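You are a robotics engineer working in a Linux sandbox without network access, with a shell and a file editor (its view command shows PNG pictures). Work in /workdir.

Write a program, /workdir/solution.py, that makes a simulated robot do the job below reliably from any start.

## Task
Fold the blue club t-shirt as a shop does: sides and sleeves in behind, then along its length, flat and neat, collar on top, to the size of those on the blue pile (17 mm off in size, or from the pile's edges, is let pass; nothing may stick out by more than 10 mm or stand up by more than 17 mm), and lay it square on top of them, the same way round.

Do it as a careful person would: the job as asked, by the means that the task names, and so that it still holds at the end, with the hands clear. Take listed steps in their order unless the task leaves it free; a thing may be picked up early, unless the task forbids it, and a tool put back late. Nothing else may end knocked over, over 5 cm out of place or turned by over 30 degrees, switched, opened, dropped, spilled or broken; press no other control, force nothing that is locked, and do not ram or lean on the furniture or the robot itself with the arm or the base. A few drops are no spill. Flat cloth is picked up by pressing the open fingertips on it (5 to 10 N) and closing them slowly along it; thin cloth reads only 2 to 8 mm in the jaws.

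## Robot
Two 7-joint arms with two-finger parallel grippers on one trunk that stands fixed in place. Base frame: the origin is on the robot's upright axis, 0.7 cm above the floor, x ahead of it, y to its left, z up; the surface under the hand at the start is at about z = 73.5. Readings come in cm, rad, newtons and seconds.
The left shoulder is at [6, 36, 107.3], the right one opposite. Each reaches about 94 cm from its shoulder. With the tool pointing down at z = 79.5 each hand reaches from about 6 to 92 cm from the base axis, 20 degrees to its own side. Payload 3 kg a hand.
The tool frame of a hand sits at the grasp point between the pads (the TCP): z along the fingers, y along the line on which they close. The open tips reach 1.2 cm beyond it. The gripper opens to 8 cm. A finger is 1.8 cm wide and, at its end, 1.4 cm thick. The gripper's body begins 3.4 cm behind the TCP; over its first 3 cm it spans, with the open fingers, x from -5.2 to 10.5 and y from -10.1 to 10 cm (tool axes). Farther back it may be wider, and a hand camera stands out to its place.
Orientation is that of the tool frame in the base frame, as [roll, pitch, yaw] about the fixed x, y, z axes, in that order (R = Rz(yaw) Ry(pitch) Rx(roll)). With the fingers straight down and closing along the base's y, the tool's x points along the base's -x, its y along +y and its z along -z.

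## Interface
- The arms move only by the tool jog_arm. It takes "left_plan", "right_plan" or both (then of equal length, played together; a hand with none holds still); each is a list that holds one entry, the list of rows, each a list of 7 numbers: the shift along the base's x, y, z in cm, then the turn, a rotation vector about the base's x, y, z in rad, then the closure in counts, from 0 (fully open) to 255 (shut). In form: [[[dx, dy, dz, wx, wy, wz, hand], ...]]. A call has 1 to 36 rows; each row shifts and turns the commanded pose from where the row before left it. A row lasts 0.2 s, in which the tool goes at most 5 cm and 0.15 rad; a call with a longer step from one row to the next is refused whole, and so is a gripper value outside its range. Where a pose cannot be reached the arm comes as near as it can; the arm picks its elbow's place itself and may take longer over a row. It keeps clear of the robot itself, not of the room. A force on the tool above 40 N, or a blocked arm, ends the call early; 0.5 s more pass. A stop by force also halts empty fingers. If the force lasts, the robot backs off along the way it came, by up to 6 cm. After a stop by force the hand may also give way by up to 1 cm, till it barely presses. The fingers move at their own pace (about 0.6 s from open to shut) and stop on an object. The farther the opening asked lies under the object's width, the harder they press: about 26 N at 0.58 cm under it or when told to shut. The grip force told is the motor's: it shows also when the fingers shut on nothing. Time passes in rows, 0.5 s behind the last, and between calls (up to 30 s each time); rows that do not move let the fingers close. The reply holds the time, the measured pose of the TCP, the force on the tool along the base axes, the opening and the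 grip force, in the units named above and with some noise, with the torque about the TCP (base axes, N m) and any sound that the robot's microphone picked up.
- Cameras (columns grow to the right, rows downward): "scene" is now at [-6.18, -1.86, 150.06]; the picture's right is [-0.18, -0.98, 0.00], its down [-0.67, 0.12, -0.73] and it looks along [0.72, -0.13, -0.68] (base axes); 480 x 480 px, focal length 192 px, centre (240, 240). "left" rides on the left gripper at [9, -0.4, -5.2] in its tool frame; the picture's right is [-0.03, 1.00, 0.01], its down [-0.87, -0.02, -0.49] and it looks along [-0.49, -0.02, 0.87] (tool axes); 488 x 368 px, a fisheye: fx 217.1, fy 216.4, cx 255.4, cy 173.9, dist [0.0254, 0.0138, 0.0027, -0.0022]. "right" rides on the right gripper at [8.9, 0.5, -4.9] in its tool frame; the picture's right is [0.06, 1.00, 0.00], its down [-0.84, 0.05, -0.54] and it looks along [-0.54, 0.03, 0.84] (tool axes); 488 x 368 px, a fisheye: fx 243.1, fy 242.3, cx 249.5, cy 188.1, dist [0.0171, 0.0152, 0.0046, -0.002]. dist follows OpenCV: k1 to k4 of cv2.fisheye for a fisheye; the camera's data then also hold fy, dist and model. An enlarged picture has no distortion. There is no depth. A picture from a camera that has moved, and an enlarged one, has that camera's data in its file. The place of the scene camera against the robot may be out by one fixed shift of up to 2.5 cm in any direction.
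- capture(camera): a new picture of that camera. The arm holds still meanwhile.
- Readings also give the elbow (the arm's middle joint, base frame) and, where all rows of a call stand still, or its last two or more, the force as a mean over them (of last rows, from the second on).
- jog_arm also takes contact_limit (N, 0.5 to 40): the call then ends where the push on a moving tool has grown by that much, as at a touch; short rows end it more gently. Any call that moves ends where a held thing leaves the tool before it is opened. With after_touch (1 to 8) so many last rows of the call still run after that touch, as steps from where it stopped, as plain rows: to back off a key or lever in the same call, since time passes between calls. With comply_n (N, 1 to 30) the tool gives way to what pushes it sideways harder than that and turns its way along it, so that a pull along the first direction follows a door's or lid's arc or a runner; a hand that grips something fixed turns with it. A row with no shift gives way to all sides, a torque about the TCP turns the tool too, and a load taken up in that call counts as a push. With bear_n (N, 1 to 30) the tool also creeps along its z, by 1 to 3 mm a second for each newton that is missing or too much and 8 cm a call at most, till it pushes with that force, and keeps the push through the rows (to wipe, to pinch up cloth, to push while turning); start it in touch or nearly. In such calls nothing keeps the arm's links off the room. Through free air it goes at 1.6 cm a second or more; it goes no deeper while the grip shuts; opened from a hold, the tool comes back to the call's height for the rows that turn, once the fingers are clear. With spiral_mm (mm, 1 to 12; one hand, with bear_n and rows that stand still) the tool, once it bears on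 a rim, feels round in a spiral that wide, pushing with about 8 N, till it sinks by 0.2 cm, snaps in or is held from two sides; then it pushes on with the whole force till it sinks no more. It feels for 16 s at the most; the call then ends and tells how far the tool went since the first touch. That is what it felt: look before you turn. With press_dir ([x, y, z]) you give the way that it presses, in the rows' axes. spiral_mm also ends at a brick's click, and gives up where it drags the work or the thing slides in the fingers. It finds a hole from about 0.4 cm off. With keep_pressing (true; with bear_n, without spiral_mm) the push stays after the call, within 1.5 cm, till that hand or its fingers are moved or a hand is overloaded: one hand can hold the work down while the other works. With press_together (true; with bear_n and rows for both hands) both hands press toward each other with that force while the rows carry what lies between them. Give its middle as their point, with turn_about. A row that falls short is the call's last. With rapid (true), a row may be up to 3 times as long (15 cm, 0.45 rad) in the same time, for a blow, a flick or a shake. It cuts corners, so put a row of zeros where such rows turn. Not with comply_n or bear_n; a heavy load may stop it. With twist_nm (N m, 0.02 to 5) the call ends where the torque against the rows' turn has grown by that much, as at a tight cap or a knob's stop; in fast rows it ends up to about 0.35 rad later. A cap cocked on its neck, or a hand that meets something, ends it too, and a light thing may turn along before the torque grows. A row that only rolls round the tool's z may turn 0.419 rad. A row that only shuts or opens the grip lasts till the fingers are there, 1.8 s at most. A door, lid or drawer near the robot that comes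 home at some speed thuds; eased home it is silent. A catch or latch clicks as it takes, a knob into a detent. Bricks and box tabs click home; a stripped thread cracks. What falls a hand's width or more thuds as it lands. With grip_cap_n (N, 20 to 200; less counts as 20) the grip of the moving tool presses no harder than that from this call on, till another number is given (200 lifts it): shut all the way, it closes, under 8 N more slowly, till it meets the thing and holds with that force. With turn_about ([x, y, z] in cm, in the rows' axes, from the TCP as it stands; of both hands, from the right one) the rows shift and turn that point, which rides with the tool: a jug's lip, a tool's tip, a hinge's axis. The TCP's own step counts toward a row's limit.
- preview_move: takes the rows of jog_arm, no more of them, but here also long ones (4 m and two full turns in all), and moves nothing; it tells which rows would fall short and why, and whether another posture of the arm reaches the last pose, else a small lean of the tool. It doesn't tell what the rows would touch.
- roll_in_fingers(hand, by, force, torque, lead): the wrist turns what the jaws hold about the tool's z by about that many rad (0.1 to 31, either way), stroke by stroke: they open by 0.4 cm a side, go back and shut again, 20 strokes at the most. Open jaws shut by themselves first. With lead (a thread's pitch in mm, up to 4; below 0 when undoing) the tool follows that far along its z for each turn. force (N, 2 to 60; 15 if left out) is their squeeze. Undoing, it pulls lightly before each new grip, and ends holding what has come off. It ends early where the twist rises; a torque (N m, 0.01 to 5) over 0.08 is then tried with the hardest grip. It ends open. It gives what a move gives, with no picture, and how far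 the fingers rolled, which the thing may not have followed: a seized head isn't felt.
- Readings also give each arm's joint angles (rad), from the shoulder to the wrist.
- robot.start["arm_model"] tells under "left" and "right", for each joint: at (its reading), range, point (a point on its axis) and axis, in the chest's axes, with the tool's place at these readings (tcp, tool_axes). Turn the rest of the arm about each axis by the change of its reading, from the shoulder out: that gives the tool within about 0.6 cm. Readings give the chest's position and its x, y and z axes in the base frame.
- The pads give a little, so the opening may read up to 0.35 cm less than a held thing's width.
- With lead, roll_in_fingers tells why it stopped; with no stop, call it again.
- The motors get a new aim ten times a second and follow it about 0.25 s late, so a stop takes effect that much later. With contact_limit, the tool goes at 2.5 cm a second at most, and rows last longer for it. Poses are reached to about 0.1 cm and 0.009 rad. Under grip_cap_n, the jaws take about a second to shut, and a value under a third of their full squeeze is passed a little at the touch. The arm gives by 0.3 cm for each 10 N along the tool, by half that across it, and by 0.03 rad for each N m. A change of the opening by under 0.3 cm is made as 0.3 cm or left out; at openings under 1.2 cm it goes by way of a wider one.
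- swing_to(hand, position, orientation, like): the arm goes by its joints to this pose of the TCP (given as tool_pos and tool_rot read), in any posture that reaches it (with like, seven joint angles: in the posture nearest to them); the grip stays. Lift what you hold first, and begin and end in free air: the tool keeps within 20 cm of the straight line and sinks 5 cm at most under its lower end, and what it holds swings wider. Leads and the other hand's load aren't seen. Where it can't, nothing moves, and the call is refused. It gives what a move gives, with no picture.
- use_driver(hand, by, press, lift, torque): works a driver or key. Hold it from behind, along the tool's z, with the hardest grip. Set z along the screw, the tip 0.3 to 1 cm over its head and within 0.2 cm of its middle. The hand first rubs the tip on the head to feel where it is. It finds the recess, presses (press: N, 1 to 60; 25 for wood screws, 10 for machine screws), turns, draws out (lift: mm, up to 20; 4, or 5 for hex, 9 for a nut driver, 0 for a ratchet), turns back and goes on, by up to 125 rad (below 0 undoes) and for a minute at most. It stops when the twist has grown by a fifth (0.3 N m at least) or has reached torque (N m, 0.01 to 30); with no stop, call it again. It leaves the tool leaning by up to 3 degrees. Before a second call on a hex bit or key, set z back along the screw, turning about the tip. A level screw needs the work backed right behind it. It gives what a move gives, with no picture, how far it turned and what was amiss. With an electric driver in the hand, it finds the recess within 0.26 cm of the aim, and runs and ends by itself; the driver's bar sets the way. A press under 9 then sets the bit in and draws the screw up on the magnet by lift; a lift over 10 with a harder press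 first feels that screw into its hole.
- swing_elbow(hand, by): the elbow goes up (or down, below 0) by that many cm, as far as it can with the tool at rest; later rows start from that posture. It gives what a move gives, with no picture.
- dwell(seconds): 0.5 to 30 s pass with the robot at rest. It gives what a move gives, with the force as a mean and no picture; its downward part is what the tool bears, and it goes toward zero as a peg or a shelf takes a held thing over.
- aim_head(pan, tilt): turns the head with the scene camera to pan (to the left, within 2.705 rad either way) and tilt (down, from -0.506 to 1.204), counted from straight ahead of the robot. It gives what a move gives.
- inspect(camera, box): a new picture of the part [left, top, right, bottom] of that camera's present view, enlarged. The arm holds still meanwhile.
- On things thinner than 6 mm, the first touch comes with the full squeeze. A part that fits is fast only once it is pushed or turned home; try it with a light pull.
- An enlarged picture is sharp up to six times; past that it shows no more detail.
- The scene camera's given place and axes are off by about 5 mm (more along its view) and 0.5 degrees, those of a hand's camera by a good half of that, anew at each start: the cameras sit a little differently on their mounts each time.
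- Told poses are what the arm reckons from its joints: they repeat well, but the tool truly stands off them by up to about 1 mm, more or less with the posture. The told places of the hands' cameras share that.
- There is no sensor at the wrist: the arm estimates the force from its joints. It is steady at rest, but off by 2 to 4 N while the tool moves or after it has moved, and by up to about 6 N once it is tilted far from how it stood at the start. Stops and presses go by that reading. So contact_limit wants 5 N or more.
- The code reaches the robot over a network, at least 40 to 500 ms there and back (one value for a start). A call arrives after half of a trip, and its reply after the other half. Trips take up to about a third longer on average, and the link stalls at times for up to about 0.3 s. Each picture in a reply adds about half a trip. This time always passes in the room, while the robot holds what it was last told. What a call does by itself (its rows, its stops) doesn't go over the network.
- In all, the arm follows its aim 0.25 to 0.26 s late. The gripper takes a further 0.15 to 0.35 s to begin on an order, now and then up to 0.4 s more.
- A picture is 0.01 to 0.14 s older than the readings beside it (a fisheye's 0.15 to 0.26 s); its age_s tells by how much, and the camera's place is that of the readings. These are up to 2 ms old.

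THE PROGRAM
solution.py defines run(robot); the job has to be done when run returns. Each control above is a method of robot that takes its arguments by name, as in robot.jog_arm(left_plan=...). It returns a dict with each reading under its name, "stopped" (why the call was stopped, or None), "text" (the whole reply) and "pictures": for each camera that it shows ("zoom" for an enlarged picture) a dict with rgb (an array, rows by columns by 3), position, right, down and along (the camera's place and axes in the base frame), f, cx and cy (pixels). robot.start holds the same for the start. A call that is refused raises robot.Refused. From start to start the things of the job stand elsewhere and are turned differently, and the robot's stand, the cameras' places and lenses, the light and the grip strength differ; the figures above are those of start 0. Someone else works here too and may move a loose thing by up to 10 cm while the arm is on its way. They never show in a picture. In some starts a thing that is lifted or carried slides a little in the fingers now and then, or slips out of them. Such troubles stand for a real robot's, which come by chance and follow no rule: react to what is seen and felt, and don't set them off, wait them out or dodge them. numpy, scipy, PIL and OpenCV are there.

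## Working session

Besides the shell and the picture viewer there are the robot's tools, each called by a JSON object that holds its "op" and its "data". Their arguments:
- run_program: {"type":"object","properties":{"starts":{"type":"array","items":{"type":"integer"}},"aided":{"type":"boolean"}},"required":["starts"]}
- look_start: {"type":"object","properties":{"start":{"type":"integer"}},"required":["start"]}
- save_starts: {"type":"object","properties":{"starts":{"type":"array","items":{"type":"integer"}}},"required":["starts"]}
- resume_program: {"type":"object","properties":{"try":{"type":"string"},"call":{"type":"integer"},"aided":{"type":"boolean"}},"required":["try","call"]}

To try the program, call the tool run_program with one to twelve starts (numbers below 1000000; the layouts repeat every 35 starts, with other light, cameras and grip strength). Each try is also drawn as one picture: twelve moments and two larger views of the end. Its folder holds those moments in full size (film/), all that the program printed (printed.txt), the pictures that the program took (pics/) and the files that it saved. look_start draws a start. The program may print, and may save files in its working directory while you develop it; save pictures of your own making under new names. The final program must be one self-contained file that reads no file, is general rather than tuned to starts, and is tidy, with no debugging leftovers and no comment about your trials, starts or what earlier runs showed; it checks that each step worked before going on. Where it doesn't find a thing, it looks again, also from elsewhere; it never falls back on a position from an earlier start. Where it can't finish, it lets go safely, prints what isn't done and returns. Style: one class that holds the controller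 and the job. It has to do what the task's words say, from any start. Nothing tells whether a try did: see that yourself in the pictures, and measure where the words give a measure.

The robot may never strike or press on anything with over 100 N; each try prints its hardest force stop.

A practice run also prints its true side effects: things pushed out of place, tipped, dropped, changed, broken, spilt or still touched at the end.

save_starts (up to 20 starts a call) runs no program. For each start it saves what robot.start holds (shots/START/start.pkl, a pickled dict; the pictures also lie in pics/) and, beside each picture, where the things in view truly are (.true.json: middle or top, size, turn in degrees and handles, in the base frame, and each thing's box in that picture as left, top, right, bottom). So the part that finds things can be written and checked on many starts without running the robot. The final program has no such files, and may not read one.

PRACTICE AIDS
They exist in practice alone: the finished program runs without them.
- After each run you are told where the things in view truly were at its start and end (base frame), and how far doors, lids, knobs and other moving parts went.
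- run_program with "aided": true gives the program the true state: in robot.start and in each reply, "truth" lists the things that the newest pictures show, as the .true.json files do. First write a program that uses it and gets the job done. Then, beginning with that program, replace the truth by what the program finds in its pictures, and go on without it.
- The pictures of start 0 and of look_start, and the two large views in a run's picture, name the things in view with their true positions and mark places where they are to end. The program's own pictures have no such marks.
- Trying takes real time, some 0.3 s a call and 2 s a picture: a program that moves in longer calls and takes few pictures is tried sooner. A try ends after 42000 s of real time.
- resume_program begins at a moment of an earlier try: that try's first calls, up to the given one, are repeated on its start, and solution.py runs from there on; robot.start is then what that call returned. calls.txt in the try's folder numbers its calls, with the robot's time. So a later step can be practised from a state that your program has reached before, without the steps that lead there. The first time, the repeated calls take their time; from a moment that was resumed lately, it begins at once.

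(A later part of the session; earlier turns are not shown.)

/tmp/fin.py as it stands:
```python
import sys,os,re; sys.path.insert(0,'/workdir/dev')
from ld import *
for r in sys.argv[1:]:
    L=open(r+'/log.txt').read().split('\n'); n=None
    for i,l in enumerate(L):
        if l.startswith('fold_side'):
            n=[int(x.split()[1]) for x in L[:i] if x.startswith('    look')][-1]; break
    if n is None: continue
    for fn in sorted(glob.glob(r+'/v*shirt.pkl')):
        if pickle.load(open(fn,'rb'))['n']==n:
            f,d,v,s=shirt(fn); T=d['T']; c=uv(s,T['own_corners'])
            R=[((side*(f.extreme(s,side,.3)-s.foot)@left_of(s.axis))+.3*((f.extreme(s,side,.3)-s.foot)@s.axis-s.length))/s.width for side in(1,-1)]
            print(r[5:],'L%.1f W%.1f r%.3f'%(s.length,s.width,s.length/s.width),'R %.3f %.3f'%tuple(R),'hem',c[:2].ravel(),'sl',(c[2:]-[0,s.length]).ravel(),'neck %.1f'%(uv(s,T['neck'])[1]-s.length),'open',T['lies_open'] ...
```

```bash
cd /workdir && sed -n 860,1300p dev/main.py; cat dev/hook.py; cat dev/build.sh
```

```text
            raise RuntimeError("no trailing corner was seen")
        reach = max(np.linalg.norm(tip.point - held) for tip in tips)
        tip = max((tip for tip in tips if np.linalg.norm(tip.point - held) > reach - 5.5),
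                  key=lambda tip: tip.point @ self.ahead)
        self.pinch({other: self.grip(other, tip.point - self.inset(1.1) * tip.out, tip.out + trail)}, 3.5)

    def lay_hanging_side_out(self):
        """Lets the shirt hang from both hands and lays its lower side toward the robot."""
        span = self.span() - 0.5
        self.move(self.lifted(5), *(self.pair(ahead, height, span, np.pi / 2) for ahead, height
                                    in ((14, 42), (-2, 41), (8, 34), (35, 14), (33, 4))))
        self.release(HANDS)
        self.shirt_at = self.spot(22, 0)

    def hem_corner(self, shirt, side, inset):
        """A place to pinch at a corner of the hem, on the table even if the hem overhangs."""
        corner = self.extreme(shirt, side, -1, self.inset(inset))
        return corner + max(0, self.near + 0.8 - corner @ self.ahead) * shirt.axis

    def flip(self, view, shirt):
        """Takes each corner of the hem with the other side's hand, which turns the shirt over."""
        first, second = HANDS if self.origin[1] < 0 else HANDS[::-1]
        side = SIDE[first]
        outward = side * left_of(shirt.axis)
        self.rest([second])
        self.pinch({first: self.grip(first, self.hem_corner(shirt, -side, 1.6), shirt.axis)}, 3.3, view)
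        self.move(self.lifted(5, [first]),
                  {first: self.pose(first, self.place(shirt, 0, 6), 17, shirt.axis)},
                  {first: self.pose(first, self.place(shirt, 22 * side, 14), 9, shirt.axis + outward,
                                    -0.3 * (shirt.axis + outward))}, step=4)
        self.pinch({second: self.grip(second, self.hem_corner(shirt, side, 1.6), -shirt.axis - outward)}, 3.3)
        self.lay_by_hem(shirt.width - 4)

    def lay_by_hem(self, span):
        """Lets the shirt hang from the corners of its hem and lays it down with the collar away."""
        end = min(3, EASY_REACH - 37 - self.origin @ self.ahead)
        self.move(self.lifted(5), self.pair(20, 36, span, np.pi),
                  self.pair(end + 45, 45, span, np.pi))
        self.move(*(self.pair(end + ahead, height, span, np.pi) for ahead, height
                    in ((44, 42.5), (38, 39), (23, 24), (8, 8), (0, 2.2))), step=4)
        self.release(HANDS)
        self.shirt_at = self.spot(end + 22, 0)

    def lay_by_shoulders(self, view, shirt):
        """Hangs the shirt from its shoulders and draws it flat onto the table, hem first."""
        half = 0.43 * shirt.width
        tops = dict(zip(HANDS, self.ends(shirt, [half, -half])[1]))
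        points = {hand: self.place(shirt, SIDE[hand] * half, tops[hand] - self.inset(1.3)) for hand in HANDS}
        if self.misses > 2 or not all(self.in_reach(hand, points[hand]) for hand in HANDS):
            grips = {hand: self.grip(hand, self.hem_corner(shirt, SIDE[hand], 1.6), -shirt.axis) for hand in HANDS}
            self.move(self.on_own_sides(grips))
            self.pinch(grips, 3.3, view)
            self.lay_by_hem(self.span())
            return
        self.pinch({hand: self.grip(hand, points[hand], heading(bearing(shirt.axis) + 0.35 * SIDE[hand]))
                    for hand in HANDS}, 3.2, view)
        span, drop = self.span(), 1.24 * shirt.width
        self.move(self.lifted(6), self.pair(18, drop - 1, span, 0.35), self.pair(8, drop + 6, span, 0.35))
        self.move(*(self.pair(ahead, height, span, 0.35) for ahead, height
                    in ((-4, drop + 2), (4, drop - 5), (drop - 5.5, 7), (drop, 2.6))), step=4)
        self.release(HANDS)
        self.shirt_at = self.spot(22, 0)

    def slide(self, view, shirt, offset):
        """Draws the shirt sideways to this offset under one hand's fingertips, and straightens it.

        This rolls the trailing sleeve out from under itself. Either hand has its camera on the
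        right, away from the things on the mat.
        """
        hand = "left" if offset > self.offset(shirt) else "right"
        straight = bearing(0.7 * self.ahead + 0.3 * unit(self.spot(22, 0)))
        turn = np.clip(straight - bearing(shirt.axis), -0.1, 0.1)
        axis = heading(bearing(shirt.axis) + turn)
        goal = SimpleNamespace(axis=axis, foot=self.spot(29.7 + self.slack(shirt), offset) - 30 * axis)
        u, v = SIDE[hand] * shirt.width / 2, 0.53 * shirt.length
        square = bearing(shirt.axis) + np.pi / 2
        yaw = min(square, self.easy_yaw(hand, self.place(shirt, u, v)) + WRIST_RANGE)
        u -= SIDE[hand] * (1.3 + 4.7 * np.sin(square - yaw))
        while not self.reaches(hand, np.r_[self.place(shirt, u, v), 1.2, yaw, 0, 0]) and v > 8:
            v -= 0.5
        self.drag(hand, view, np.r_[self.place(shirt, u, v), 1.8, yaw, 0, 0],
                  self.place(goal, u, v) - self.place(shirt, u, v), turn)
        self.shirt_at = self.place(goal, 0, 22)

    @staticmethod
    def slack(shirt):
        """How much of the shirt's length is taken up by a ridge across the body."""
        return max(1.35 * shirt.width - shirt.length, 0)

    def tug(self, view, shirt):
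        """Draws the hem toward the robot, which takes out the slack."""
        self.drag("right", view, self.grip("right", self.place(shirt, 0, 6), shirt.axis),
                  -self.slack(shirt) * shirt.axis, 0)

    def drag(self, hand, view, start, shift, turn):
        """Draws cloth over the table under one hand's open fingertips."""
        self.move({OTHER[hand]: self.rest_pose(OTHER[hand]), **self.raised({hand: start}, 9)})
        self.press({hand: start}, 8, view, 7)
        self.move({hand: self.now(hand) + [*shift, 0, turn, 0, 0]}, step=1.2, bear_n=7)
        self.move(self.lifted(6, [hand]))

    # ----------------------------------------------------------------- folding

    @staticmethod
    def arc(starts, goals, rise):
        """Waypoints on half an ellipse; with a rise of 1 it is half a circle."""
        arc = []
        for angle in np.linspace(0, np.pi, 9):
            arc.append({})
            for hand in starts:
                change = goals[hand] - starts[hand]
                arc[-1][hand] = starts[hand] + change * (1 - np.cos(angle)) / 2
                arc[-1][hand][2] += rise * np.linalg.norm(change[:2]) / 2 * np.sin(angle)
        return arc

    def turn_over(self, arc, opening):
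        """Carries pinched cloth over and lets go; after a slip it is laid back."""
        try:
            self.move(*arc, step=4)
        except RuntimeError:
            here = self.lifted(0)
            done = np.argmin([sum(np.linalg.norm((poses[hand] - here[hand])[:3]) for hand in HANDS)
                              for poses in arc])
            self.move(*arc[done::-1], step=4)
            self.release(HANDS, opening, rise=4)
            raise
        self.release(HANDS, opening, 1.5 * unit((arc[-1]["left"] - arc[0]["left"])[:2]), rise=4.5)

    def on_own_sides(self, poses):
        """These poses raised and moved sideways, so that the arms can pass each other."""
        leftward, clear = left_of(self.ahead), {}
        for hand, pose in poses.items():
            aside = max(0, 18 - SIDE[hand] * (pose[:2] - self.origin) @ leftward)
            ahead = max(0, 40 - (pose[:2] - SHOULDER[hand][:2]) @ self.ahead)
            clear[hand] = np.r_[pose[:2] + SIDE[hand] * aside * leftward + ahead * self.ahead, 14, pose[3], 0, 0]
        return clear

    def parting(self, poses):
        """Waypoints on which the hands leave for their own sides: the second one low and first."""
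        first, second = poses
        clear = self.on_own_sides(poses)
        return self.raised({first: poses[first], second: clear[second]}, 6, -3), clear

    def fold(self, ways, opening, view):
        """Makes a fold in the first of the ways, each its grips and arc, that the arms can go."""
        for grips, arc in ways:
            above = self.raised(arc[-1], 4.5)
            if self.feasible(self.on_own_sides(grips), self.raised(grips, 9, 4), grips, *arc,
                             above, *self.parting(above)):
                break
        self.move(self.on_own_sides(grips))
        try:
            self.pinch(grips, opening, view)
            self.turn_over(arc, opening)
        finally:
            self.move(*self.parting(self.lifted(0, grips)))

    def fold_side(self, far, view, shirt, lines):
        """Folds in the side of the hand `far`: it takes the sleeve, the other hand the hem.

        `lines` tells how far from the middle the fold lies at the sleeve and at the hem. The
        hand at the hem ducks as much as it must to pass under the other arm.
        """
        near, side = OTHER[far], SIDE[far]
        outward = side * left_of(shirt.axis)
        sleeve = self.extreme(shirt, side, 0.5) - self.inset(1.2) * unit(outward + 0.45 * shirt.axis)
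        ways = []
        for splay, duck, tilts in ((0, 0, (0.3, 0.3)), (0, 0.35, (0, 0.3)), (1, 0.35, (0, 0.15))):
            away = unit(shirt.axis + splay * outward)
            grips = {far: self.grip(far, sleeve, shirt.axis),
                     near: self.pose(near, self.hem_corner(shirt, side, 1.3), 1.8, -away, duck * away)}
            goals = {}
            for (hand, grip), line, tilt in zip(grips.items(), lines + FOLD_LOSS, tilts):
                flap = (grip[:2] - shirt.foot) @ outward - line
                goals[hand] = grip + [*(-2 * flap * outward), 0.8, 0, *(tilt * outward)]
                if not self.reaches(hand, goals[hand]):
                    goals[hand] = self.grip(hand, goals[hand][:2], -heading(grip[3])) + [0, 0, 1, 0, 0, 0]
            ways.append((grips, self.arc(grips, goals, 0.85)))
        self.fold(ways, 2.8, view)

    def side_lines(self, shirt):
        """How far each side lies from the middle, at the sleeves and at the hem."""
        top, hem = (self.borders(shirt.mask, shirt.foot, shirt.axis, stations * shirt.length)
                    for stations in (np.linspace(0.62, 0.85, 9), np.linspace(0.05, 0.25, 9)))
        return {hand: np.array([np.median(top[hand]), np.median(hem[hand])]) for hand in HANDS}

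    def fold_sides(self):
        """Folds both sides in to the pile's width, a little narrower toward the hem."""
        view, shirt = self.look_at_shirt()
        half = shirt.width / 2
        wanted, error = (self.pile.width - NARROWER) / 2, np.zeros(2)
        for hand in ("right", "left"):
            width = shirt.width
            for _ in range(4):
                lines = self.side_lines(shirt)
                target = lines[hand][1] - half + wanted
                if hand == "left":
                    error = lines["right"] + target - 2 * wanted
                if np.abs(error).max() > 2.5:
                    raise RuntimeError("a side fold came out crooked")
                try:
                    self.fold_side(hand, view, shirt, target - 0.7 * error)
                except RuntimeError as setback:
                    print(f"The side fold had a setback: {setback}.")
                view, shirt = self.look_at_shirt()
                if shirt.width < width - 2:
                    break
            else:
                raise RuntimeError("the sides could not be folded")

    def fold_length(self):
        """Folds the hem over to the collar, first drawing the strip near if need be.

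        The hands lean apart, so that the forearms have room.
        """
        view, strip = self.look_at_shirt()
        if abs(strip.width - self.pile.width + NARROWER.mean()) > 1.8 or strip.length < 1.8 * self.pile.length:
            raise RuntimeError("the folded sides do not match the pile")
        landing = 2 * (strip.length - self.pile.length) - 2.3
        pull = max(0, self.place(strip, 0, landing) @ self.ahead - EASY_REACH)
        halves = self.borders(strip.mask, strip.foot, strip.axis, [2, 3, 4])
        ways = []
        for inward, forward in ((0.15, 0.13), (0, 0), (0.3, 0)):
            grips, starts, goals = {}, {}, {}
            for hand in HANDS:
                outward = SIDE[hand] * left_of(strip.axis)
                u = SIDE[hand] * max(np.median(halves[hand]) - 1.8, 6)
                hem = max(self.ends(strip, [u])[0][0], self.near + 1.5 - self.place(strip, u, 0) @ self.ahead)
                grips[hand] = self.pose(hand, self.place(strip, u, hem + self.inset(0.7)), 2.2, outward,
                                        forward * strip.axis - inward * outward)
                starts[hand] = grips[hand] + [*(-pull * strip.axis), 0.5, 0, 0, 0]
                goals[hand] = self.pose(hand, self.place(strip, u, landing - pull - hem), 3.7, outward,
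                                        -0.3 * outward - 0.25 * strip.axis)
            ways.append((grips, self.arc(starts, goals, 0.73)))
        self.fold(ways, 3.6, view)
        self.shirt_at = self.place(strip, 0, strip.length - pull - 9)

    # ---------------------------------------------------------------- stacking

    def carry_to_pile(self):
        """Lifts the folded shirt by its fold and lays it on the pile, collar first, front up."""
        self.look_at_pile()
        view, parcel = self.look_at_shirt(1.5)
        pile = self.pile
        if abs(parcel.width - pile.width) > 2.4 or abs(parcel.length - pile.length) > 4:
            raise RuntimeError("the folded shirt does not match the pile")
        quarter = min((np.pi / 2, -np.pi / 2), key=lambda turn: max(
            abs(bearing(parcel.axis) + turn - self.easy_yaw("right", parcel.foot)),
            abs(bearing(pile.axis) - turn - self.easy_yaw("right", pile.foot))))
        yaw = bearing(parcel.axis) + quarter
        left, right = self.borders(parcel.mask, parcel.foot, parcel.axis, np.arange(2, 8)).values()
        middle = np.median(left - right) / 2 - 0.3
        self.pinch({"right": np.r_[self.place(parcel, middle, 3.5), 2.8, yaw, 0.22 * parcel.axis]},
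                   8, view, force=10, bear_n=12)

        def over_pile(v, height, lean=0.0):
            return {"right": np.r_[self.place(pile, 0, v), pile.height + height,
                                   bearing(pile.axis) - quarter, lean * pile.axis]}

        drop, lean = pile.length - 4, 0.35 - 0.15 * max(0, pile.axis @ left_of(self.ahead))
        self.move(*({"right": np.r_[self.place(parcel, 0, v), height, yaw, 0, 0]}
                    for v, height in ((5.5, 11), (13, 20), (13, pile.height + drop + 5))),
                  over_pile(drop + 7, drop + 5), step=4)
        self.follow_pile()
        self.move(over_pile(drop + 6.6, drop + 0.6), over_pile(drop + 0.6, drop - 1.9), over_pile(11.1, 9.1),
                  over_pile(7.2, 4.6, lean / 2), over_pile(5.2, 1.9, lean), step=3)
        self.release(["right"], 4.8, -2 * pile.axis, rise=6)

    def follow_pile(self):
        """Goes by the pile's emblem, seen past the hanging shirt, if the pile has been moved."""
        pile = self.pile
< truncated lines 272-276 >
... + (np.array([pile.centre, pile.foot]) - pile.emblem) @ turn
            pile.axis = pile.axis @ turn
            pile.emblem, pile.emblem_axis = found

    def over_stack(self, xy, height):
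        """The right hand this far over the pile's top, with its fingers across the pile."""
        pose = self.pose("right", self.pile.centre, 0, -self.pile.axis)
        return {"right": np.r_[xy, self.pile.height + height, pose[3], 0, 0]}

    def pat(self, spots):
        """Presses the folds down lightly with the open fingertips, at these u, v of the pile."""
        self.set_opening(["right"], 8)
        self.travel(self.over_stack(self.pile.centre, 14))
        self.move(*(self.over_stack(self.place(self.pile, u, v), height)
                    for u, v in spots for height in (6.5, 2.8, 1.9, 1.9, 6.5)))

    def nip(self, xy, height):
        """Pinches a little of the cloth that lies on the pile, this far over its top."""
        self.travel(self.over_stack(xy, height + 12))
        for opening, depth in ((2.5, 0.6), (4, 1.1), (5.5, 1.6)):
            self.set_opening(["right"], opening)
            self.move(*(self.over_stack(xy, height + by) for by in (6, 1, -depth)))
            self.set_opening(["right"], 0)
            self.stand(["right"])
            if self.holds("right"):
                return
        raise RuntimeError("the shirt on the pile could not be pinched")

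    def tweak(self, stack):
        """Draws the shirt square by a small pinch, as far off its middle as its skew needs."""
        shift, turn = -stack.offset, -stack.skew
        way, radius = unit(shift), 0.36 * stack.width
        sine = np.clip(FRICTION_RADIUS ** 2 * turn / radius / (np.linalg.norm(shift) + 1e-3), -1, 1)
        lever = radius * heading(bearing(way) - np.arcsin(sine))
        pull = shift + turn * left_of(lever)
        start, top = stack.centre + lever, stack.height - self.pile.height
        end = start + pull + GIVE * unit(pull)
        self.nip(start, top)
        with suppress(RuntimeError):
            self.move(self.over_stack(start, top + 1.2), self.over_stack(end, top + 1.2),
                      self.over_stack(end, top + 0.4), step=0.7)
        self.release(["right"], 5, rise=6)

    def pile_relief(self):
        """A picture from above the pile, the heights around it, and where they peak."""
        shot, heights = self.relief(self.pile.centre, 0, self.pile.height + 9)
        return shot, heights, PLAN[self.patches(heights > heights.max() - 0.05, 0)[0]].mean(axis=0)

    def look_at_stack(self):
        """Measures how the shirt lies on the pile: its offset, its skew, its edges and its bulge."""
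        pile = self.pile
        shot, heights, _ = self.pile_relief()
        stack = self.folded_shirt(shot, self.height_at(heights, pile.centre, 8), pile.centre)
        if stack is None or stack.height < pile.height + 0.7 or stack.axis @ pile.axis < 0.8:
            raise RuntimeError("the shirt does not lie folded and front up on the pile")
        frame = np.array([left_of(pile.axis), pile.axis])
        half = np.array([pile.width, pile.length]) / 2 + 0.3
        edges = np.percentile((PLAN[stack.mask] - pile.centre) @ frame.T, [0.3, 99.7], axis=0) - [-half, half]
        stations = np.linspace(-6, 6, 25)
        fold_slope = stats.theilslopes(self.ends(stack, stations)[0], stations)[0]
        stack.offset = edges.mean(axis=0) @ frame
        stack.skew = wrap(bearing(stack.axis) - bearing(pile.axis)) - fold_slope / 2
        stack.error = max(np.abs(edges).max(), abs(stack.skew) * pile.length / 2)
        stack.bulge = heights.max() - stack.height
        return stack

    def square_up(self):
        """Pats and tweaks the shirt till it lies flat and square on the pile, and checks that it does."""
        for rounds_left in (3, 2, 1, 0):
            self.pat(PATS)
            stack = self.look_at_stack()
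            if rounds_left and stack.error > 0.6:
                self.tweak(stack)
            elif stack.bulge < 1.3:
                break
        if max(stack.error, stack.bulge) > TOLERANCE:
            raise RuntimeError("the shirt does not lie flat and square on the pile")

    def take_off_pile(self):
        """Picks the shirt up by its highest point, if it lies on the pile."""
        _, heights, peak = self.pile_relief()
        if heights.max() > self.pile.height + 1.4:
            self.nip(peak, heights.max() - self.pile.height)
            self.move(self.lifted(20, ["right"]), step=3)

    # ------------------------------------------------------------------ the job

    def persist(self, step, remedy=None):
        """Gives a step three tries."""
        for _ in range(2):
            try:
                return step()
            except RuntimeError as setback:
                print(f"Trying again: {setback}.")
                self.let_go()
                if remedy is not None:
                    remedy()
        return step()

    def fold_and_stack(self):
        self.spread()
        self.calibrate()
        self.look_at_pile()
        self.fold_sides()
        self.persist(self.fold_length)
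        self.persist(self.carry_to_pile)
        self.square_up()

    def run(self):
        try:
            self.survey()
            self.persist(self.fold_and_stack, self.take_off_pile)
            print("The shirt lies folded on the pile.")
        except RuntimeError as failure:
            print(f"Not done: {failure}.")
        if self.origin is not None:
            with suppress(RuntimeError):
                self.let_go()


def run(robot):
    ShirtFolder(robot).run()


# ---- development hook ----
import time, pickle, traceback
_log=open('log.txt','w',buffering=1)
_arm=open('arm.txt','w',buffering=1)
def print(*a): _log.write(' '.join(map(str,a))+'\n')
np.set_printoptions(precision=1,suppress=True,linewidth=200)
class Stop(BaseException): pass
def _brief(r):
    if isinstance(r,SimpleNamespace) and hasattr(r,'length'):
        return 'c%s a%.1f L%.1f W%.1f'%(r.centre,np.degrees(bearing(r.axis)),r.length,r.width)+(' h%.2f e%s ea%.1f'%(r.height,r.emblem,np.degrees(bearing(r.emblem_axis))) if hasattr(r,'height') else '')
    if isinstance(r,tuple): return ' '.join(_brief(x) for x in r)
    if isinstance(r,(bool,np.bool_,str,float,int)): return str(r)
    return ''
class Dev(ShirtFolder):
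    EXTRA=False; REDO=None; LIMIT=1e9; STOP_AT=None; REAL=1e9
    def __init__(s,robot):
        super().__init__(robot); s.n=0; s.t0=time.time(); s.k=0; s.depth=0; s.marks=None
    def call(s,name,**k):
        if s.state.get('t',0)>s.LIMIT or time.time()-s.t0>s.REAL: raise Stop('limit')
        s.n+=1; t=s.state.get('t',0)
        if name=='swing_to': print('      swing',s.n,k['hand'],np.array(s.state[k['hand']+'_joint angles']))
        r=super().call(name,**k)
        for l in r['text'].split('\n'):
            if not l.startswith(('t:','left_','right_','chest','head','taken','left joints','right joints','stops so far','hardest press','every row')) and 'of its own' not in l and 'as was asked' not in l: print('      >',s.n,name,l.replace('out of reach, approached as far as the arm can','').replace('; another posture of the arm reaches the last pose','')[:130])
        if name in('jog_arm','swing_to'):
            c=99 if s.mat is None else np.array(s.state['right_elbow'][:2])@left_of(s.ahead)-s.mat+100
            _arm.write('%d %s t%.1f wall %.0f '%(s.n,name[:5],s.state['t'],c)+' | '.join('%s e%s q%s'%(s.now(h),np.array(s.state[h+'_elbow']).round(),np.array(s.state[h+'_joint angles'])) for h in HANDS)+'\n')
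            if c<11: print('      ! elbow to wall %.0f'%c,s.n)
        return r
    def truth(s):
        for t in s.state.get('truth',[]):
            if t['name'].startswith('blue club'): return t
    def picture(s,cam):
        s.shot=super().picture(cam); s.shot['name']=cam; return s.shot
    def keep(s,tag,height=0.4,centre=None):
        s.k+=1; sh={k:v for k,v in s.shot.items()}
        s.kept=dict(tag=tag,shot=sh,table=s.table,height=height,centre=centre,truth=s.state.get('truth'),pinch=[],n=s.n,
                    ctx={k:getattr(s,k) for k in ('ahead','near','mat','origin','shirt_at','camera_shift')},pile=s.slim(s.pile),hands={h:s.now(h) for h in HANDS})
        s.kept['shot']['blueness']=sh['blueness'].astype(np.float16); s.flush()
    def slim(s,p): return None if p is None else {k:v for k,v in vars(p).items() if k!='mask'}
    def flush(s): pickle.dump(s.kept,open('v%02d_%s.pkl'%(s.k,s.kept['tag']),'wb'))
    def look_at_shirt(s,height=FLAT):
        v,p=super().look_at_shirt(height); s.keep('shirt',height,s.shirt_at); t=s.truth()
        print('    look',s.n,_brief(p),'area %.0f'%(p.mask.sum()/25),'flat/sl',int(s.body_is_flat(p)),'%.3f %.3f off %.1f'%(s.sleeve_reach(p,1),s.sleeve_reach(p,-1),s.offset(p)),'open',t and t['lies_open'],'top %.1f'%(t['top_z']-s.table) if t else '')
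        return v,p
    def look_at_pile(s):
        super().look_at_pile(); s.keep('pile',s.pile.height-.7,s.pile.centre); print('    pile',s.n,_brief(s.pile))
    def follow_pile(s):
        e=s.pile.emblem; s.EXTRA and s.zoom(s.now('right')[:2],18); super().follow_pile(); s.keep('over',s.pile.height,s.pile.centre); f=s.emblem_near(s.shot,s.pile.height,e); t=s.truth()
        print('    over: emblem moved',f and f[0]-e,'hang',t and (s.tool('right')[0][2]-np.array([t['neck']]+t['own_corners'][:2])[:,2]))
    def look_at_stack(s):
        r=super().look_at_stack(); p=s.pile
        print('    stack',s.n,'off',uv(p,p.foot+r.offset),'skew %.1f (side %.1f) L%.1f W%.1f e%.1f bulge %.1f'%(np.degrees(r.skew),np.degrees(bearing(r.axis)-bearing(p.axis)),r.length,r.width,r.error,r.bulge))
        return r
    def recognise(s,p):
        f=super().recognise(p); print('    fit %.2f axis %.0f crease %d hem %d sleeves %d'%(f.match,np.degrees(bearing(f.axis)),f.crease,len(f.hem),len(f.sleeves))); return f
    def press(s,grips,*a,**k):
        s.kept['pinch']+=[g for g in grips.values()]; s.flush(); super().press(grips,*a,**k)
    def release(s,hands,*a,**k):
        if s.pile and len(hands)==1 and np.linalg.norm(s.now('right')[:2]-s.pile.centre)<11 and s.closure['right']==255: print('    rel',uv(s.pile,s.now('right')),'w',s.state['right_gripper_width'])
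        s.lastw={h:s.state[h+'_gripper_width'] for h in HANDS}; super().release(hands,*a,**k)
    def plan_view(s,shot,height=FLAT):
        s.lastview=super().plan_view(shot,height)
        if height==0.8: s.keep('trail',0.8,s.spot(16,0))
        return s.lastview
    def pinch(s,grips,opening,view=None,**k):
        t=s.state['t']
        try: super().pinch(grips,opening,view,**k)
        except RuntimeError: print('    MISS',getattr(s,'lastw','')); raise
        finally:
            m=''
            if view is not None:
                a=s.lastview.seen&(np.linalg.norm(PLAN-next(iter(grips.values()))[:2],axis=2)<6); m='diff %.2f'%np.mean(s.lastview.cloth[a]!=view.cloth[a])
            print('    pinch',s.n,m,*['%s %s lean%.2f F%.0f w%.2f'%(h[0],s.now(h)[:3],np.linalg.norm(s.now(h)[4:]),s.state[h+'_force'][2],s.state[h+'_gripper_width']) for h in grips],'dt %.1f'%(s.state['t']-t))
    def survey(s):
        super().survey(); s.keep('pile',s.pile.height-.7,s.pile.centre)
        print('    table %.2f yaw %.1f near %.1f mat %.1f origin %s pile %s'%(s.table,np.degrees(bearing(s.ahead)),s.near,s.mat,s.origin,_brief(s.pile)))
    def zoom(s,xy,h=2,R=17):
        c=s.call('capture',camera='scene')['pictures']['scene']; d=np.r_[xy,s.table+h]-c['position']; z=d@c['along']
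        u,v=c['cx']+c['f']*(d@c['right'])/z,c['cy']+c['f']*(d@c['down'])/z; r=c['f']*R/z
        s.call('inspect',camera='scene',box=[int(u-r),int(v-r),int(u+r),int(v+r)])
    def top(s,tag):
        s.call('capture',camera='right'); t=s.truth(); print('    top',tag,s.n,t and '%.1f'%(t['top_z']-s.table),t and (np.array(t['own_corners'])[:,2]-s.table))
    def hm(s,tag):
        shots=[]
        for dx,dy in((0,-3),(0,9),(8,3)):
            c=s.picture_from_above(s.pile.centre+[dx,0],22,dy); shots.append({k:v for k,v in c.items() if k not in('blueness','brightness','gripper')})
        s.nh=getattr(s,'nh',0)+1; pickle.dump(shots,open('hm_%02d_%s.pkl'%(s.nh,tag),'wb')); t=s.truth()
        if t: print('    hm',tag,s.n,'top %.1f'%(t['top_z']-s.table),'neck',uv(s.pile,t['neck']),'hem',uv(s.pile,t['own_corners'][:2])[:,1],'foldc',np.sort(uv(s.pile,t['corners'])[:,1])[:2])
    def relief(s,centre,*a):
        shots=[]; inner=s.picture
        def pic(c): shots.append(inner(c)); return shots[-1]
        s.picture=pic
        try: r=super().relief(centre,*(a or (0,11)))
        finally: del s.picture
        s.nh=getattr(s,'nh',0)+1; H=r[1]; t=s.truth(); m=H[H!=0]
        pickle.dump([{k:v for k,v in c.items() if k not in('blueness','brightness')} for c in shots],open('hm_%02d_%s.pkl'%(s.nh,getattr(s,'tag','')),'wb'))
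        pl=[x['top_z']-s.table for x in s.state.get('truth',[]) if 't-shirt' in x['name'] and x is not t]
        print('    relief',s.nh,getattr(s,'tag',''),'n%d mid %.1f med %.1f max %.1f'%(s.n,s.height_at(H,centre),np.median(m),m.max()),end_truth(s,t) if s.pile and t else np.array(pl))
        return r
    def final_zoom(s):
        s.zoom(s.pile.centre,5)
        for t in s.state.get('truth',[]):
            if 't-shirt' in t['name']: print('    truth',{k:v for k,v in t.items() if k not in('box','name')})
def end_truth(s,t): return 'top %.1f neck %s hem %s foldc %s'%(t['top_z']-s.table,uv(s.pile,t['neck']),uv(s.pile,t['own_corners'][:2])[:,1],np.sort(uv(s.pile,t['corners'])[:,1])[:2])
def _stage(name):
    inner=getattr(Dev,name)
    def f(s,*a,**k):
        print('%s n%d t%.0f real%.0f'%(name,s.n,s.state.get('t',0),time.time()-s.t0),*[x for x in a if isinstance(x,(str,float)) or type(x)==int and x>0])
        if name==s.STOP_AT: raise Stop(name)
        if name=='square_up' and s.EXTRA: s.tag='laid'; s.relief(s.pile.centre); s.tag=''
        try: r=inner(s,*a,**k)
        finally:
            if name=='square_up': s.keep('stack',s.pile.height+1.7,s.pile.centre)
        if name=='square_up' and s.REDO and s.REDO(s): s.REDO=None; raise RuntimeError('forced redo')
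        if _brief(r): print('    ->',_brief(r))
        return r
    setattr(Dev,name,f)
for _n in 'survey pick draw_out lay_hanging_side_out lay_by_hem slide tug flip lay_by_shoulders fold_side fold_length carry_to_pile tweak square_up take_off_pile let_go'.split():
    if hasattr(Dev,_n): _stage(_n)
def go(d,f):
    try: f()
    except Stop as e: print('STOP',e)
    except Exception: print(traceback.format_exc())
    print('end n%d t%.0f real%.0f'%(d.n,d.state.get('t',0),time.time()-d.t0)); d.LIMIT=d.REAL=1e9
    if d.pile is not None: d.final_zoom()
def run(robot):
    d=Dev(robot); go(d,d.run)
def uv(p,x): x=np.asarray(x)[...,:2]-p.foot; return np.stack([x@left_of(p.axis),x@p.axis],-1)
cd /workdir; cat dev/main.py dev/hook.py > solution.py; echo "$1" >> solution.py; python3 -c "import ast;ast.parse(open('solution.py').read())"
```

```bash
cd /workdir && sed -n 1126,1142p dev/main.py; cat dev/p.py; cat dev/brief.py; cat dev/fin.py; ls; ls runs 2>/dev/null | tail -5
```

```text
        self.release(["right"], 4.8, -2 * pile.axis, rise=6)

    def follow_pile(self):
        """Goes by the pile's emblem, seen past the hanging shirt, if the pile has been moved."""
        pile = self.pile
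        found = self.emblem_near(self.picture("right"), pile.height, pile.emblem)
        if found is not None and 1.5 < np.linalg.norm(found[0] - pile.emblem) < 15:
            turn = heading(bearing(found[1]) - bearing(pile.emblem_axis))
            turn = np.array([turn, left_of(turn)])
            pile.centre, pile.foot = found[0] + (np.array([pile.centre, pile.foot]) - pile.emblem) @ turn
            pile.axis = pile.axis @ turn
            pile.emblem, pile.emblem_axis = found

    def over_stack(self, xy, height):
        """The right hand this far over the pile's top, with its fingers across the pile."""
        pose = self.pose("right", self.pile.centre, 0, -self.pile.axis)
        return {"right": np.r_[xy, self.pile.height + height, pose[3], 0, 0]}
import re
s=open('dev/main.py').read()
def rep(a,b,n=1):
    global s
    assert s.count(a)>=1,a
    s=s.replace(a,b) if n==0 else s.replace(a,b,n)
def between(a,b,new):
    global s
    i=s.index(a); j=s.index(b,i); s=s[:i]+new+s[j:]
def save(): open('dev/main.py','w').write(s)
# compact one-paragraph logs of the last (or given) batch
import sys,glob,re
n=sys.argv[1] if len(sys.argv)>1 else sorted(glob.glob('runs/*'))[-1][5:8]
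ab=dict(survey='',pick='P',draw_out='D',lay_hanging_side_out='Ly',lay_by_hem='HEM',lay_by_shoulders='SH',slide='s',tug='TUG',tweak='tw',flip='FLIP',fold_side='FS',fold_length='FL',carry_to_pile='C',touch_stack='',pat_flat='pat',square_up='SQ',take_off_pile='OFF',let_go='go')
for r in sorted(glob.glob('runs/%s_*'%n),key=lambda r:int(r.split('start')[1])):
    o=[]
    for l in open(r+'/log.txt'):
        w=l.split()
        if not w: continue
        if w[0] in ab: o.append(ab[w[0]]+('' if w[0]=='pat_flat' else ('' if w[-1].startswith('real') else 'L') if w[0]=='slide' else ''))
        elif w[0]=='look':
            L=float(re.search(r' L(\S+)',l)[1]); W=float(re.search(r' W(\S+)',l)[1]); m=re.search(r'flat/sl (\d) 0(\S{3})\S* 0(\S{3})',l)
            if L>33 and W>27 and m: o.append('(%s %s%s %.0f)'%(*m.groups(),L))
        elif w[0]=='pinch' and o and o[-1]=='C': o.append(w[-3])
        elif w[0]=='stack': o.append('{'+re.sub(r' \(side.*?\)| at.*|kew|ulge','',' '.join(w[3:]))+'}')
        elif w[0]=='relief' and 'top' in w: o.append('cal'+w[w.index('mid')+1] if float(w[w.index('mid')+1])<2.5 else re.sub(r'\s+',' ',l[l.index('max'):]))
        elif w[0]=='table': o.append(re.search(r' h\S+',l)[0])
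        elif w[0]=='>' and 'changed by as much' not in l: o.append('>%s:%s'%(w[1],' '.join(w[3:])[:130]))
        elif w[0]=='!': o.append('!wall'+w[4])
        elif w[0] in('Spreading','Trying','Not','The','STOP') or 'Error' in w[0]: o.append('<'+l.strip().split(': ')[-1]+'>')
        elif w[0] in('end','NARROWER'): o.append(' '.join(w[1:]))
    print(r.split('start')[1]+':',' '.join(x for x in o if x))
# fin.py COLS runs -> last top view of the stack (enhanced) + oblique views, from pics/
import sys,glob,json,cv2,numpy as np
ims=[]
for r in sys.argv[2:]:
    fs=sorted(glob.glob(r+'/pics/*right.png'))[-3:]; col=[]
    for fn in fs[-1:]:
        im=cv2.imread(fn).astype(float); b=np.log((im[...,0]+6)/(im[...,2]+6)); m=np.uint8(b-np.percentile(b,30)>.4); n,l,st,c=cv2.connectedComponentsWithStats(m); x,y=c[1+st[1:,4].argmax()]
        M=np.float32([[1.5,0,195-1.5*x],[0,1.5,195-1.5*y]]); o=cv2.warpAffine(im,M,(390,390),flags=cv2.INTER_CUBIC); g=np.median(im[m>0].max(1))
        col.append(np.uint8((o/g*150).clip(0,255)))
    o=np.vstack(col); cv2.putText(o,r.split('start')[1],(3,20),0,.7,(0,0,255),2); ims.append(o)
n=int(sys.argv[1]); ims+=[ims[0]*0]*(-len(ims)%n); cv2.imwrite('/tmp/m.png',np.vstack([np.hstack(ims[i:i+n]) for i in range(0,len(ims),n)]))
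arm.txt
dev
log.txt
pics
runs
shots
solution.py
start0
049_start115
049_start82
049_start89
049_start90
049_start93
```

```bash
cd /workdir && python3 dev/brief.py 049 | cut -c1-900; grep -B3 -A3 "40 N\|force" runs/049_start82/log.txt | head -30; ls runs/049_start82; grep -n "" runs/049_start82/calls.txt | sed -n 1,5p | cut -c1-300
```

```text
82:  h2.60 P D Ly HEM (0 .61.46 42) SH (1 .49.39 42) sL (1 .48.60 41) s (1 .67.48 41) sL (0 .59.64 41) s (1 .66.61 41) TUG (1 .66.62 42) cal-0.1 (1 .67.62 42) FS FS FL C >230:stopped in row 1 (right hand): the force on the tool passed its limit at 40 N (the readings are from after the stop); the commande SQ max 6.7 top 6.8 neck [-2.3 21.1] hem [18. 15.5] foldc [0.2 0.8]  {[-0.1 0.2] s -1.7 L23.1 W17.3 e0.8 b 1.0} tw max 6.3 top 6.5 neck [-1.1 21.7] hem [18.1 15.6] foldc [0.2 0.4]  {[-0.1 0.1] s -2.1 L23.4 W17.5 e0.7 b 0.9} tw max 6.0 top 6.2 neck [ 0.7 21.6] hem [18.1 15.6] foldc [0. 0.2]  {[0. 0.] s -1.1 L23.5 W17.6 e0.6 b 0.7} <forced redo.> go OFF max 6.0 top 6.2 neck [ 0.7 21.6] hem [18.1 15.6] foldc [0. 0.2]  D <the trailing shirt was not seen.> D <the trailing shirt was not seen.> D <the trailing shirt was not seen.> D <the trailing shirt was not seen.> D <the trailing shirt was no
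89: >10:stopped in row 24 (left hand): the force on the tool passed its limit at 40 N (the readings are from after the stop); the commande  h3.60 P D Ly HEM (1 .52.54 44) SH (1 .54.48 43) sL (1 .53.60 42) s (1 .64.61 42) TUG (1 .64.61 43) cal0.7 (1 .65.62 42) FS FS FL C w0.87 SQ max 6.3 top 6.7 neck [-1.2 21.3] hem [18.3 18.2] foldc [0.5 0.9]  {[0.2 0.6] s -0.6 L22.5 W19.2 e0.6 b 0.8} tw max 6.2 top 6.4 neck [-1.3 21.4] hem [18.3 18.2] foldc [0. 0.7]  {[-0.1 0.3] s 0.8 L23.0 W19.2 e0.5 b 0.8} <forced redo.> go OFF max 6.1 top 6.4 neck [-1.3 21.4] hem [18.3 18.2] foldc [0. 0.7]  D <no trailing corner was seen.> D <no trailing corner was seen.> D <no trailing corner was seen.> D <no trailing corner was seen.> D <no trailing corner was seen.> D <no trailing corner was seen.> D <no trailing corner was seen.> D <no trailing corner was seen.> D <no trailing corner was seen.> D <no trailing cor
90:  h3.60 P D Ly HEM (1 .53.53 44) SH (1 .49.41 43) sL (1 .49.65 42) s (1 .66.64 42) TUG (1 .66.64 43) cal0.8 (1 .66.64 43) FS FS FL C w0.96 SQ max 6.6 top 6.5 neck [-1.3 21. ] hem [18.5 16.8] foldc [0. 0.9]  {[ 0. -0.5] s -3.4 L22.3 W18.2 e0.7 b 0.8} tw max 6.3 top 6.4 neck [-1.1 21.4] hem [18.7 17. ] foldc [0.4 0.6]  {[ 0.1 -0.2] s -1.4 L22.6 W18.2 e0.3 b 0.8} <The shirt lies folded on the pile.> go n246 t490 real2641
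93:  h3.30 P D Ly HEM (1 .53.52 43) SH (1 .47.48 44) sL (1 .47.65 42) s (1 .64.65 42) cal0.6 (1 .64.65 42) FS FS FL C w1.02 SQ max 6.3 top 6.8 neck [-0.5 18.9] hem [19.7 16.6] foldc [-1. 0.5]  {[-0.7 -1.6] s -2.0 L22.2 W18.3 e1.9 b 0.7} tw max 6.1 top 6.1 neck [ 1.1 20.9] hem [21.5 18.7] foldc [1.2 1.7]  {[-0.2 -0.1] s 0.1 L21.9 W18.1 e0.5 b 0.6} <The shirt lies folded on the pile.> go n234 t479 real2781
101:  h3.60 P D Ly HEM (0 .53.53 41) SH (1 .50.44 44) sL (1 .49.64 42) s (1 .66.52 42) sL (1 .52.65 43) s (1 .66.65 42) TUG (1 .66.65 44) cal0.8 (1 .66.66 43) FS FS FL C w0.88 SQ max 6.4 top 6.2 neck [-2.2 21.8] hem [17. 19.4] foldc [0. 0.9]  {[-0.8 0.1] s 0.9 L22.5 W17.7 e0.8 b 0.6} tw max 6.2 top 6.3 neck [-1.6 21.8] hem [16.9 19.4] foldc [-0.2 0.8]  {[-0.8 -0.1] s 1.0 L22.9 W17.7 e0.8 b 0.6} tw max 6.4 top 6.2 neck [-1.4 21.7] hem [17. 19.4] foldc [-0.3 0.7]  {[-0.8 -0.1] s 0.7 L22.9 W17.5 e0.8 b 0.8} tw max 6.3 top 6.2 neck [-0.4 21.8] hem [17.1 19.4] foldc [-0.4 0.7]  {[-0.5 -0.1] s 1.2 L23.2 W17.5 e0.6 b 0.9} <The shirt lies folded on the pile.> go n303 t570 real2992
103:  h3.70 P D Ly HEM (0 .58.58 43) SH (1 .51.48 44) sL (1 .49.64 43) s (1 .67.64 43) TUG (1 .67.64 44) cal1.1 (1 .67.65 43) FS FS FL C w0.83 SQ max 6.4 top 6.4 neck [-0.1 22.2] hem [18.8 19.3] foldc [0.5 0.7]  {[-0.4 0.6] s -0.8 L22.8 W18.1 e0.7 b 0.9} tw max 6.2 top 6.1 neck [ 1.9 21. ] hem [18.8 19.3] foldc [-0.2 0.2]  {[ 0.5 -0.1] s 2.2 L22.5 W18.3 e0.5 b 1.0} <The shirt lies folded on the pile.> go n245 t483 real2708
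104:  h2.90 P D Ly HEM (0 .65.53 36) SH (1 .47.49 43) sL (1 .45.63 42) s (1 .64.64 42) TUG (1 .64.64 43) cal0.2 (1 .64.64 43) FS >134:left hand would fall short: row 12 (row 12: the arm would meet the other arm; short by 1.1 cm and 0.035 rad) FS FL C w1.11 SQ max 7.0 top 6.7 neck [-0.9 21. ] hem [19.5 15.9] foldc [-1.6 1.5]  {[ 0.1 -0.4] s -4.7 L22.6 W17.9 e0.9 b 1.3} tw max 6.4 top 6.1 neck [-0.8 21.4] hem [19.6 16.2] foldc [-1. 1.4]  {[-0.1 -0.2] s -2.8 L22.8 W18.2 e0.5 b 1.0} <The shirt lies folded on the pile.> go n243 t472 real2698
106:  h3.20 P D Ly HEM (0 .64.64 43) SH <the pinch caught no cloth.> (0 .66.65 43) SH (1 .48.45 43) sL (1 .48.65 42) s (1 .65.53 42) sL (1 .61.66 42) s (1 .66.66 42) cal0.6 (1 .66.66 42) FS FS >186:right hand would fall short: row 18 (row 18: the arm would meet the other arm; short by 3.3 cm and 0.035 rad) FL C w0.94 SQ max 6.1 top 6.4 neck [-1.8 20.8] hem [15.8 15.5] foldc [-1.5 -1.3]  {[-0.2 -1.2] s 0.8 L23.0 W17.3 e1.4 b 0.6} tw max 5.8 top 6.1 neck [-1.8 20.5] hem [15.9 15.5] foldc [-1.7 -1.6]  {[-0.2 -1.4] s 0.6 L23.2 W17.5 e1.6 b 0.6} tw max 6.1 top 6.0 neck [-2. 20.8] hem [16. 15.6] foldc [-1.2 -1. ]  {[-0.2 -0.6] s 0.4 L23.8 W17.5 e1.2 b 1.0} tw max 5.9 top 5.9 neck [-2.2 20.9] hem [16.1 15.6] foldc [-1.4 -0.9]  {[-0.2 -0.7] s -0.1 L23.8 W17.5 e1.2 b 0.8} <The shirt lies folded on the pile.> go n321 t580 real3314
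111:  h3.70 P D Ly HEM (1 .60.57 44) SH (1 .48.51 44) sL (1 .47.67 42) s (1 .66.65 42) cal1.0 (1 .66.65 42) FS FS FL C w1.04 SQ max 6.6 top 6.2 neck [ 1.5 21.2] hem [18.8 16.5] foldc [-0.8 -0.2]  {[-0.3 -0.4] s -0.3 L22.9 W18.3 e0.5 b 0.9} <The shirt lies folded on the pile.> go n216 t420 real2269
115:  h3.10 P D Ly HEM (1 .69.58 40) SH (1 .50.48 43) sL (1 .49.64 42) s (1 .68.64 42) TUG (1 .69.64 43) cal0.4 (1 .68.64 43) FS >137:left hand would fall short: row 16 (row 16: the arm would meet the other arm; short by 23.4 cm and 0.297 rad) FS FL C >199:stopped in row 1 (right hand): the force on the tool passed its limit at 40 N (the readings are from after the stop); the commande SQ max 6.2 top 6.3 neck [-0.8 22.3] hem [19.5 20.6] foldc [0.8 1.3]  {[-0.5 0.5] s 0.7 L22.2 W18.4 e0.8 b 0.5} tw max 6.1 top 6.2 neck [-0.4 22.1] hem [19.4 20.6] foldc [0.3 1.1]  {[-0.2 0.2] s 0.9 L22.3 W18.4 e0.5 b 0.5} <The shirt lies folded on the pile.> go n243 t432 real2655
carry_to_pile n216 t432 real2008
    pile 219 c[ 45.8 -32.7] a7.4 L21.7 W18.1 h3.30 e[ 44.3 -32.1] ea7.8
    look 224 c[69.   5.7] a-1.4 L21.0 W17.8 area 357 flat/sl 0 0.465 0.456 off -3.0 open 0.26 top 4.1
      > 230 jog_arm stopped in row 1 (right hand): the force on the tool passed its limit at 40 N (the readings are from after the stop); the commande
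    pinch 231 diff 0.03 r [62.4  5.8  1.8] lean0.22 F6 w0.90 dt 13.3
    over: emblem moved [-0.2  0.3] hang [17.8 15.7 15.1]
    rel [-0.   5.2] w 0.68
--
    rel [ 6.  13.3] w 0.32
    relief 5  n287 mid 5.6 med 5.1 max 6.0 top 6.2 neck [ 0.7 21.6] hem [18.1 15.6] foldc [0.  0.2]
    stack 287 off [0. 0.] skew -1.1 (side 1.5) L23.5 W17.6 e0.6 bulge 0.7
Trying again: forced redo.
let_go n287 t594 real3018
take_off_pile n290 t602 real3022
      swing 292 right [ 1.   0.2 -0.7  2.  -0.   1.3 -0.5]
arm.txt
calls.txt
film
film.png
hm_01_.pkl
hm_02_.pkl
hm_03_.pkl
hm_04_.pkl
hm_05_.pkl
hm_06_.pkl
log.txt
pics
printed.txt
solution.py
v01_pile.pkl
v02_shirt.pkl
v03_trail.pkl
v04_shirt.pkl
v05_shirt.pkl
v06_shirt.pkl
v07_shirt.pkl
v08_shirt.pkl
v09_shirt.pkl
v10_shirt.pkl
v11_shirt.pkl
v12_pile.pkl
v13_shirt.pkl
v14_shirt.pkl
v15_shirt.pkl
v16_shirt.pkl
v17_pile.pkl
v18_shirt.pkl
v19_over.pkl
v20_stack.pkl
v21_trail.pkl
v22_trail.pkl
v23_trail.pkl
v24_trail.pkl
v25_trail.pkl
v26_trail.pkl
v27_trail.pkl
v28_trail.pkl
v29_trail.pkl
v30_trail.pkl
v31_trail.pkl
v32_trail.pkl
v33_trail.pkl
v34_trail.pkl
v35_trail.pkl
v36_trail.pkl
v37_trail.pkl
v38_trail.pkl
v39_trail.pkl
v40_trail.pkl
v41_trail.pkl
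v42_trail.pkl
v43_trail.pkl
v44_trail.pkl
v45_trail.pkl
v46_trail.pkl
v47_trail.pkl
v48_trail.pkl
v49_trail.pkl
v50_trail.pkl
v51_trail.pkl
1:1 1.3 s aim_head
2:2 3.6 s jog_arm
3:3 5.2 s dwell
4:4 5.5 s capture
5:5 7.2 s dwell
```

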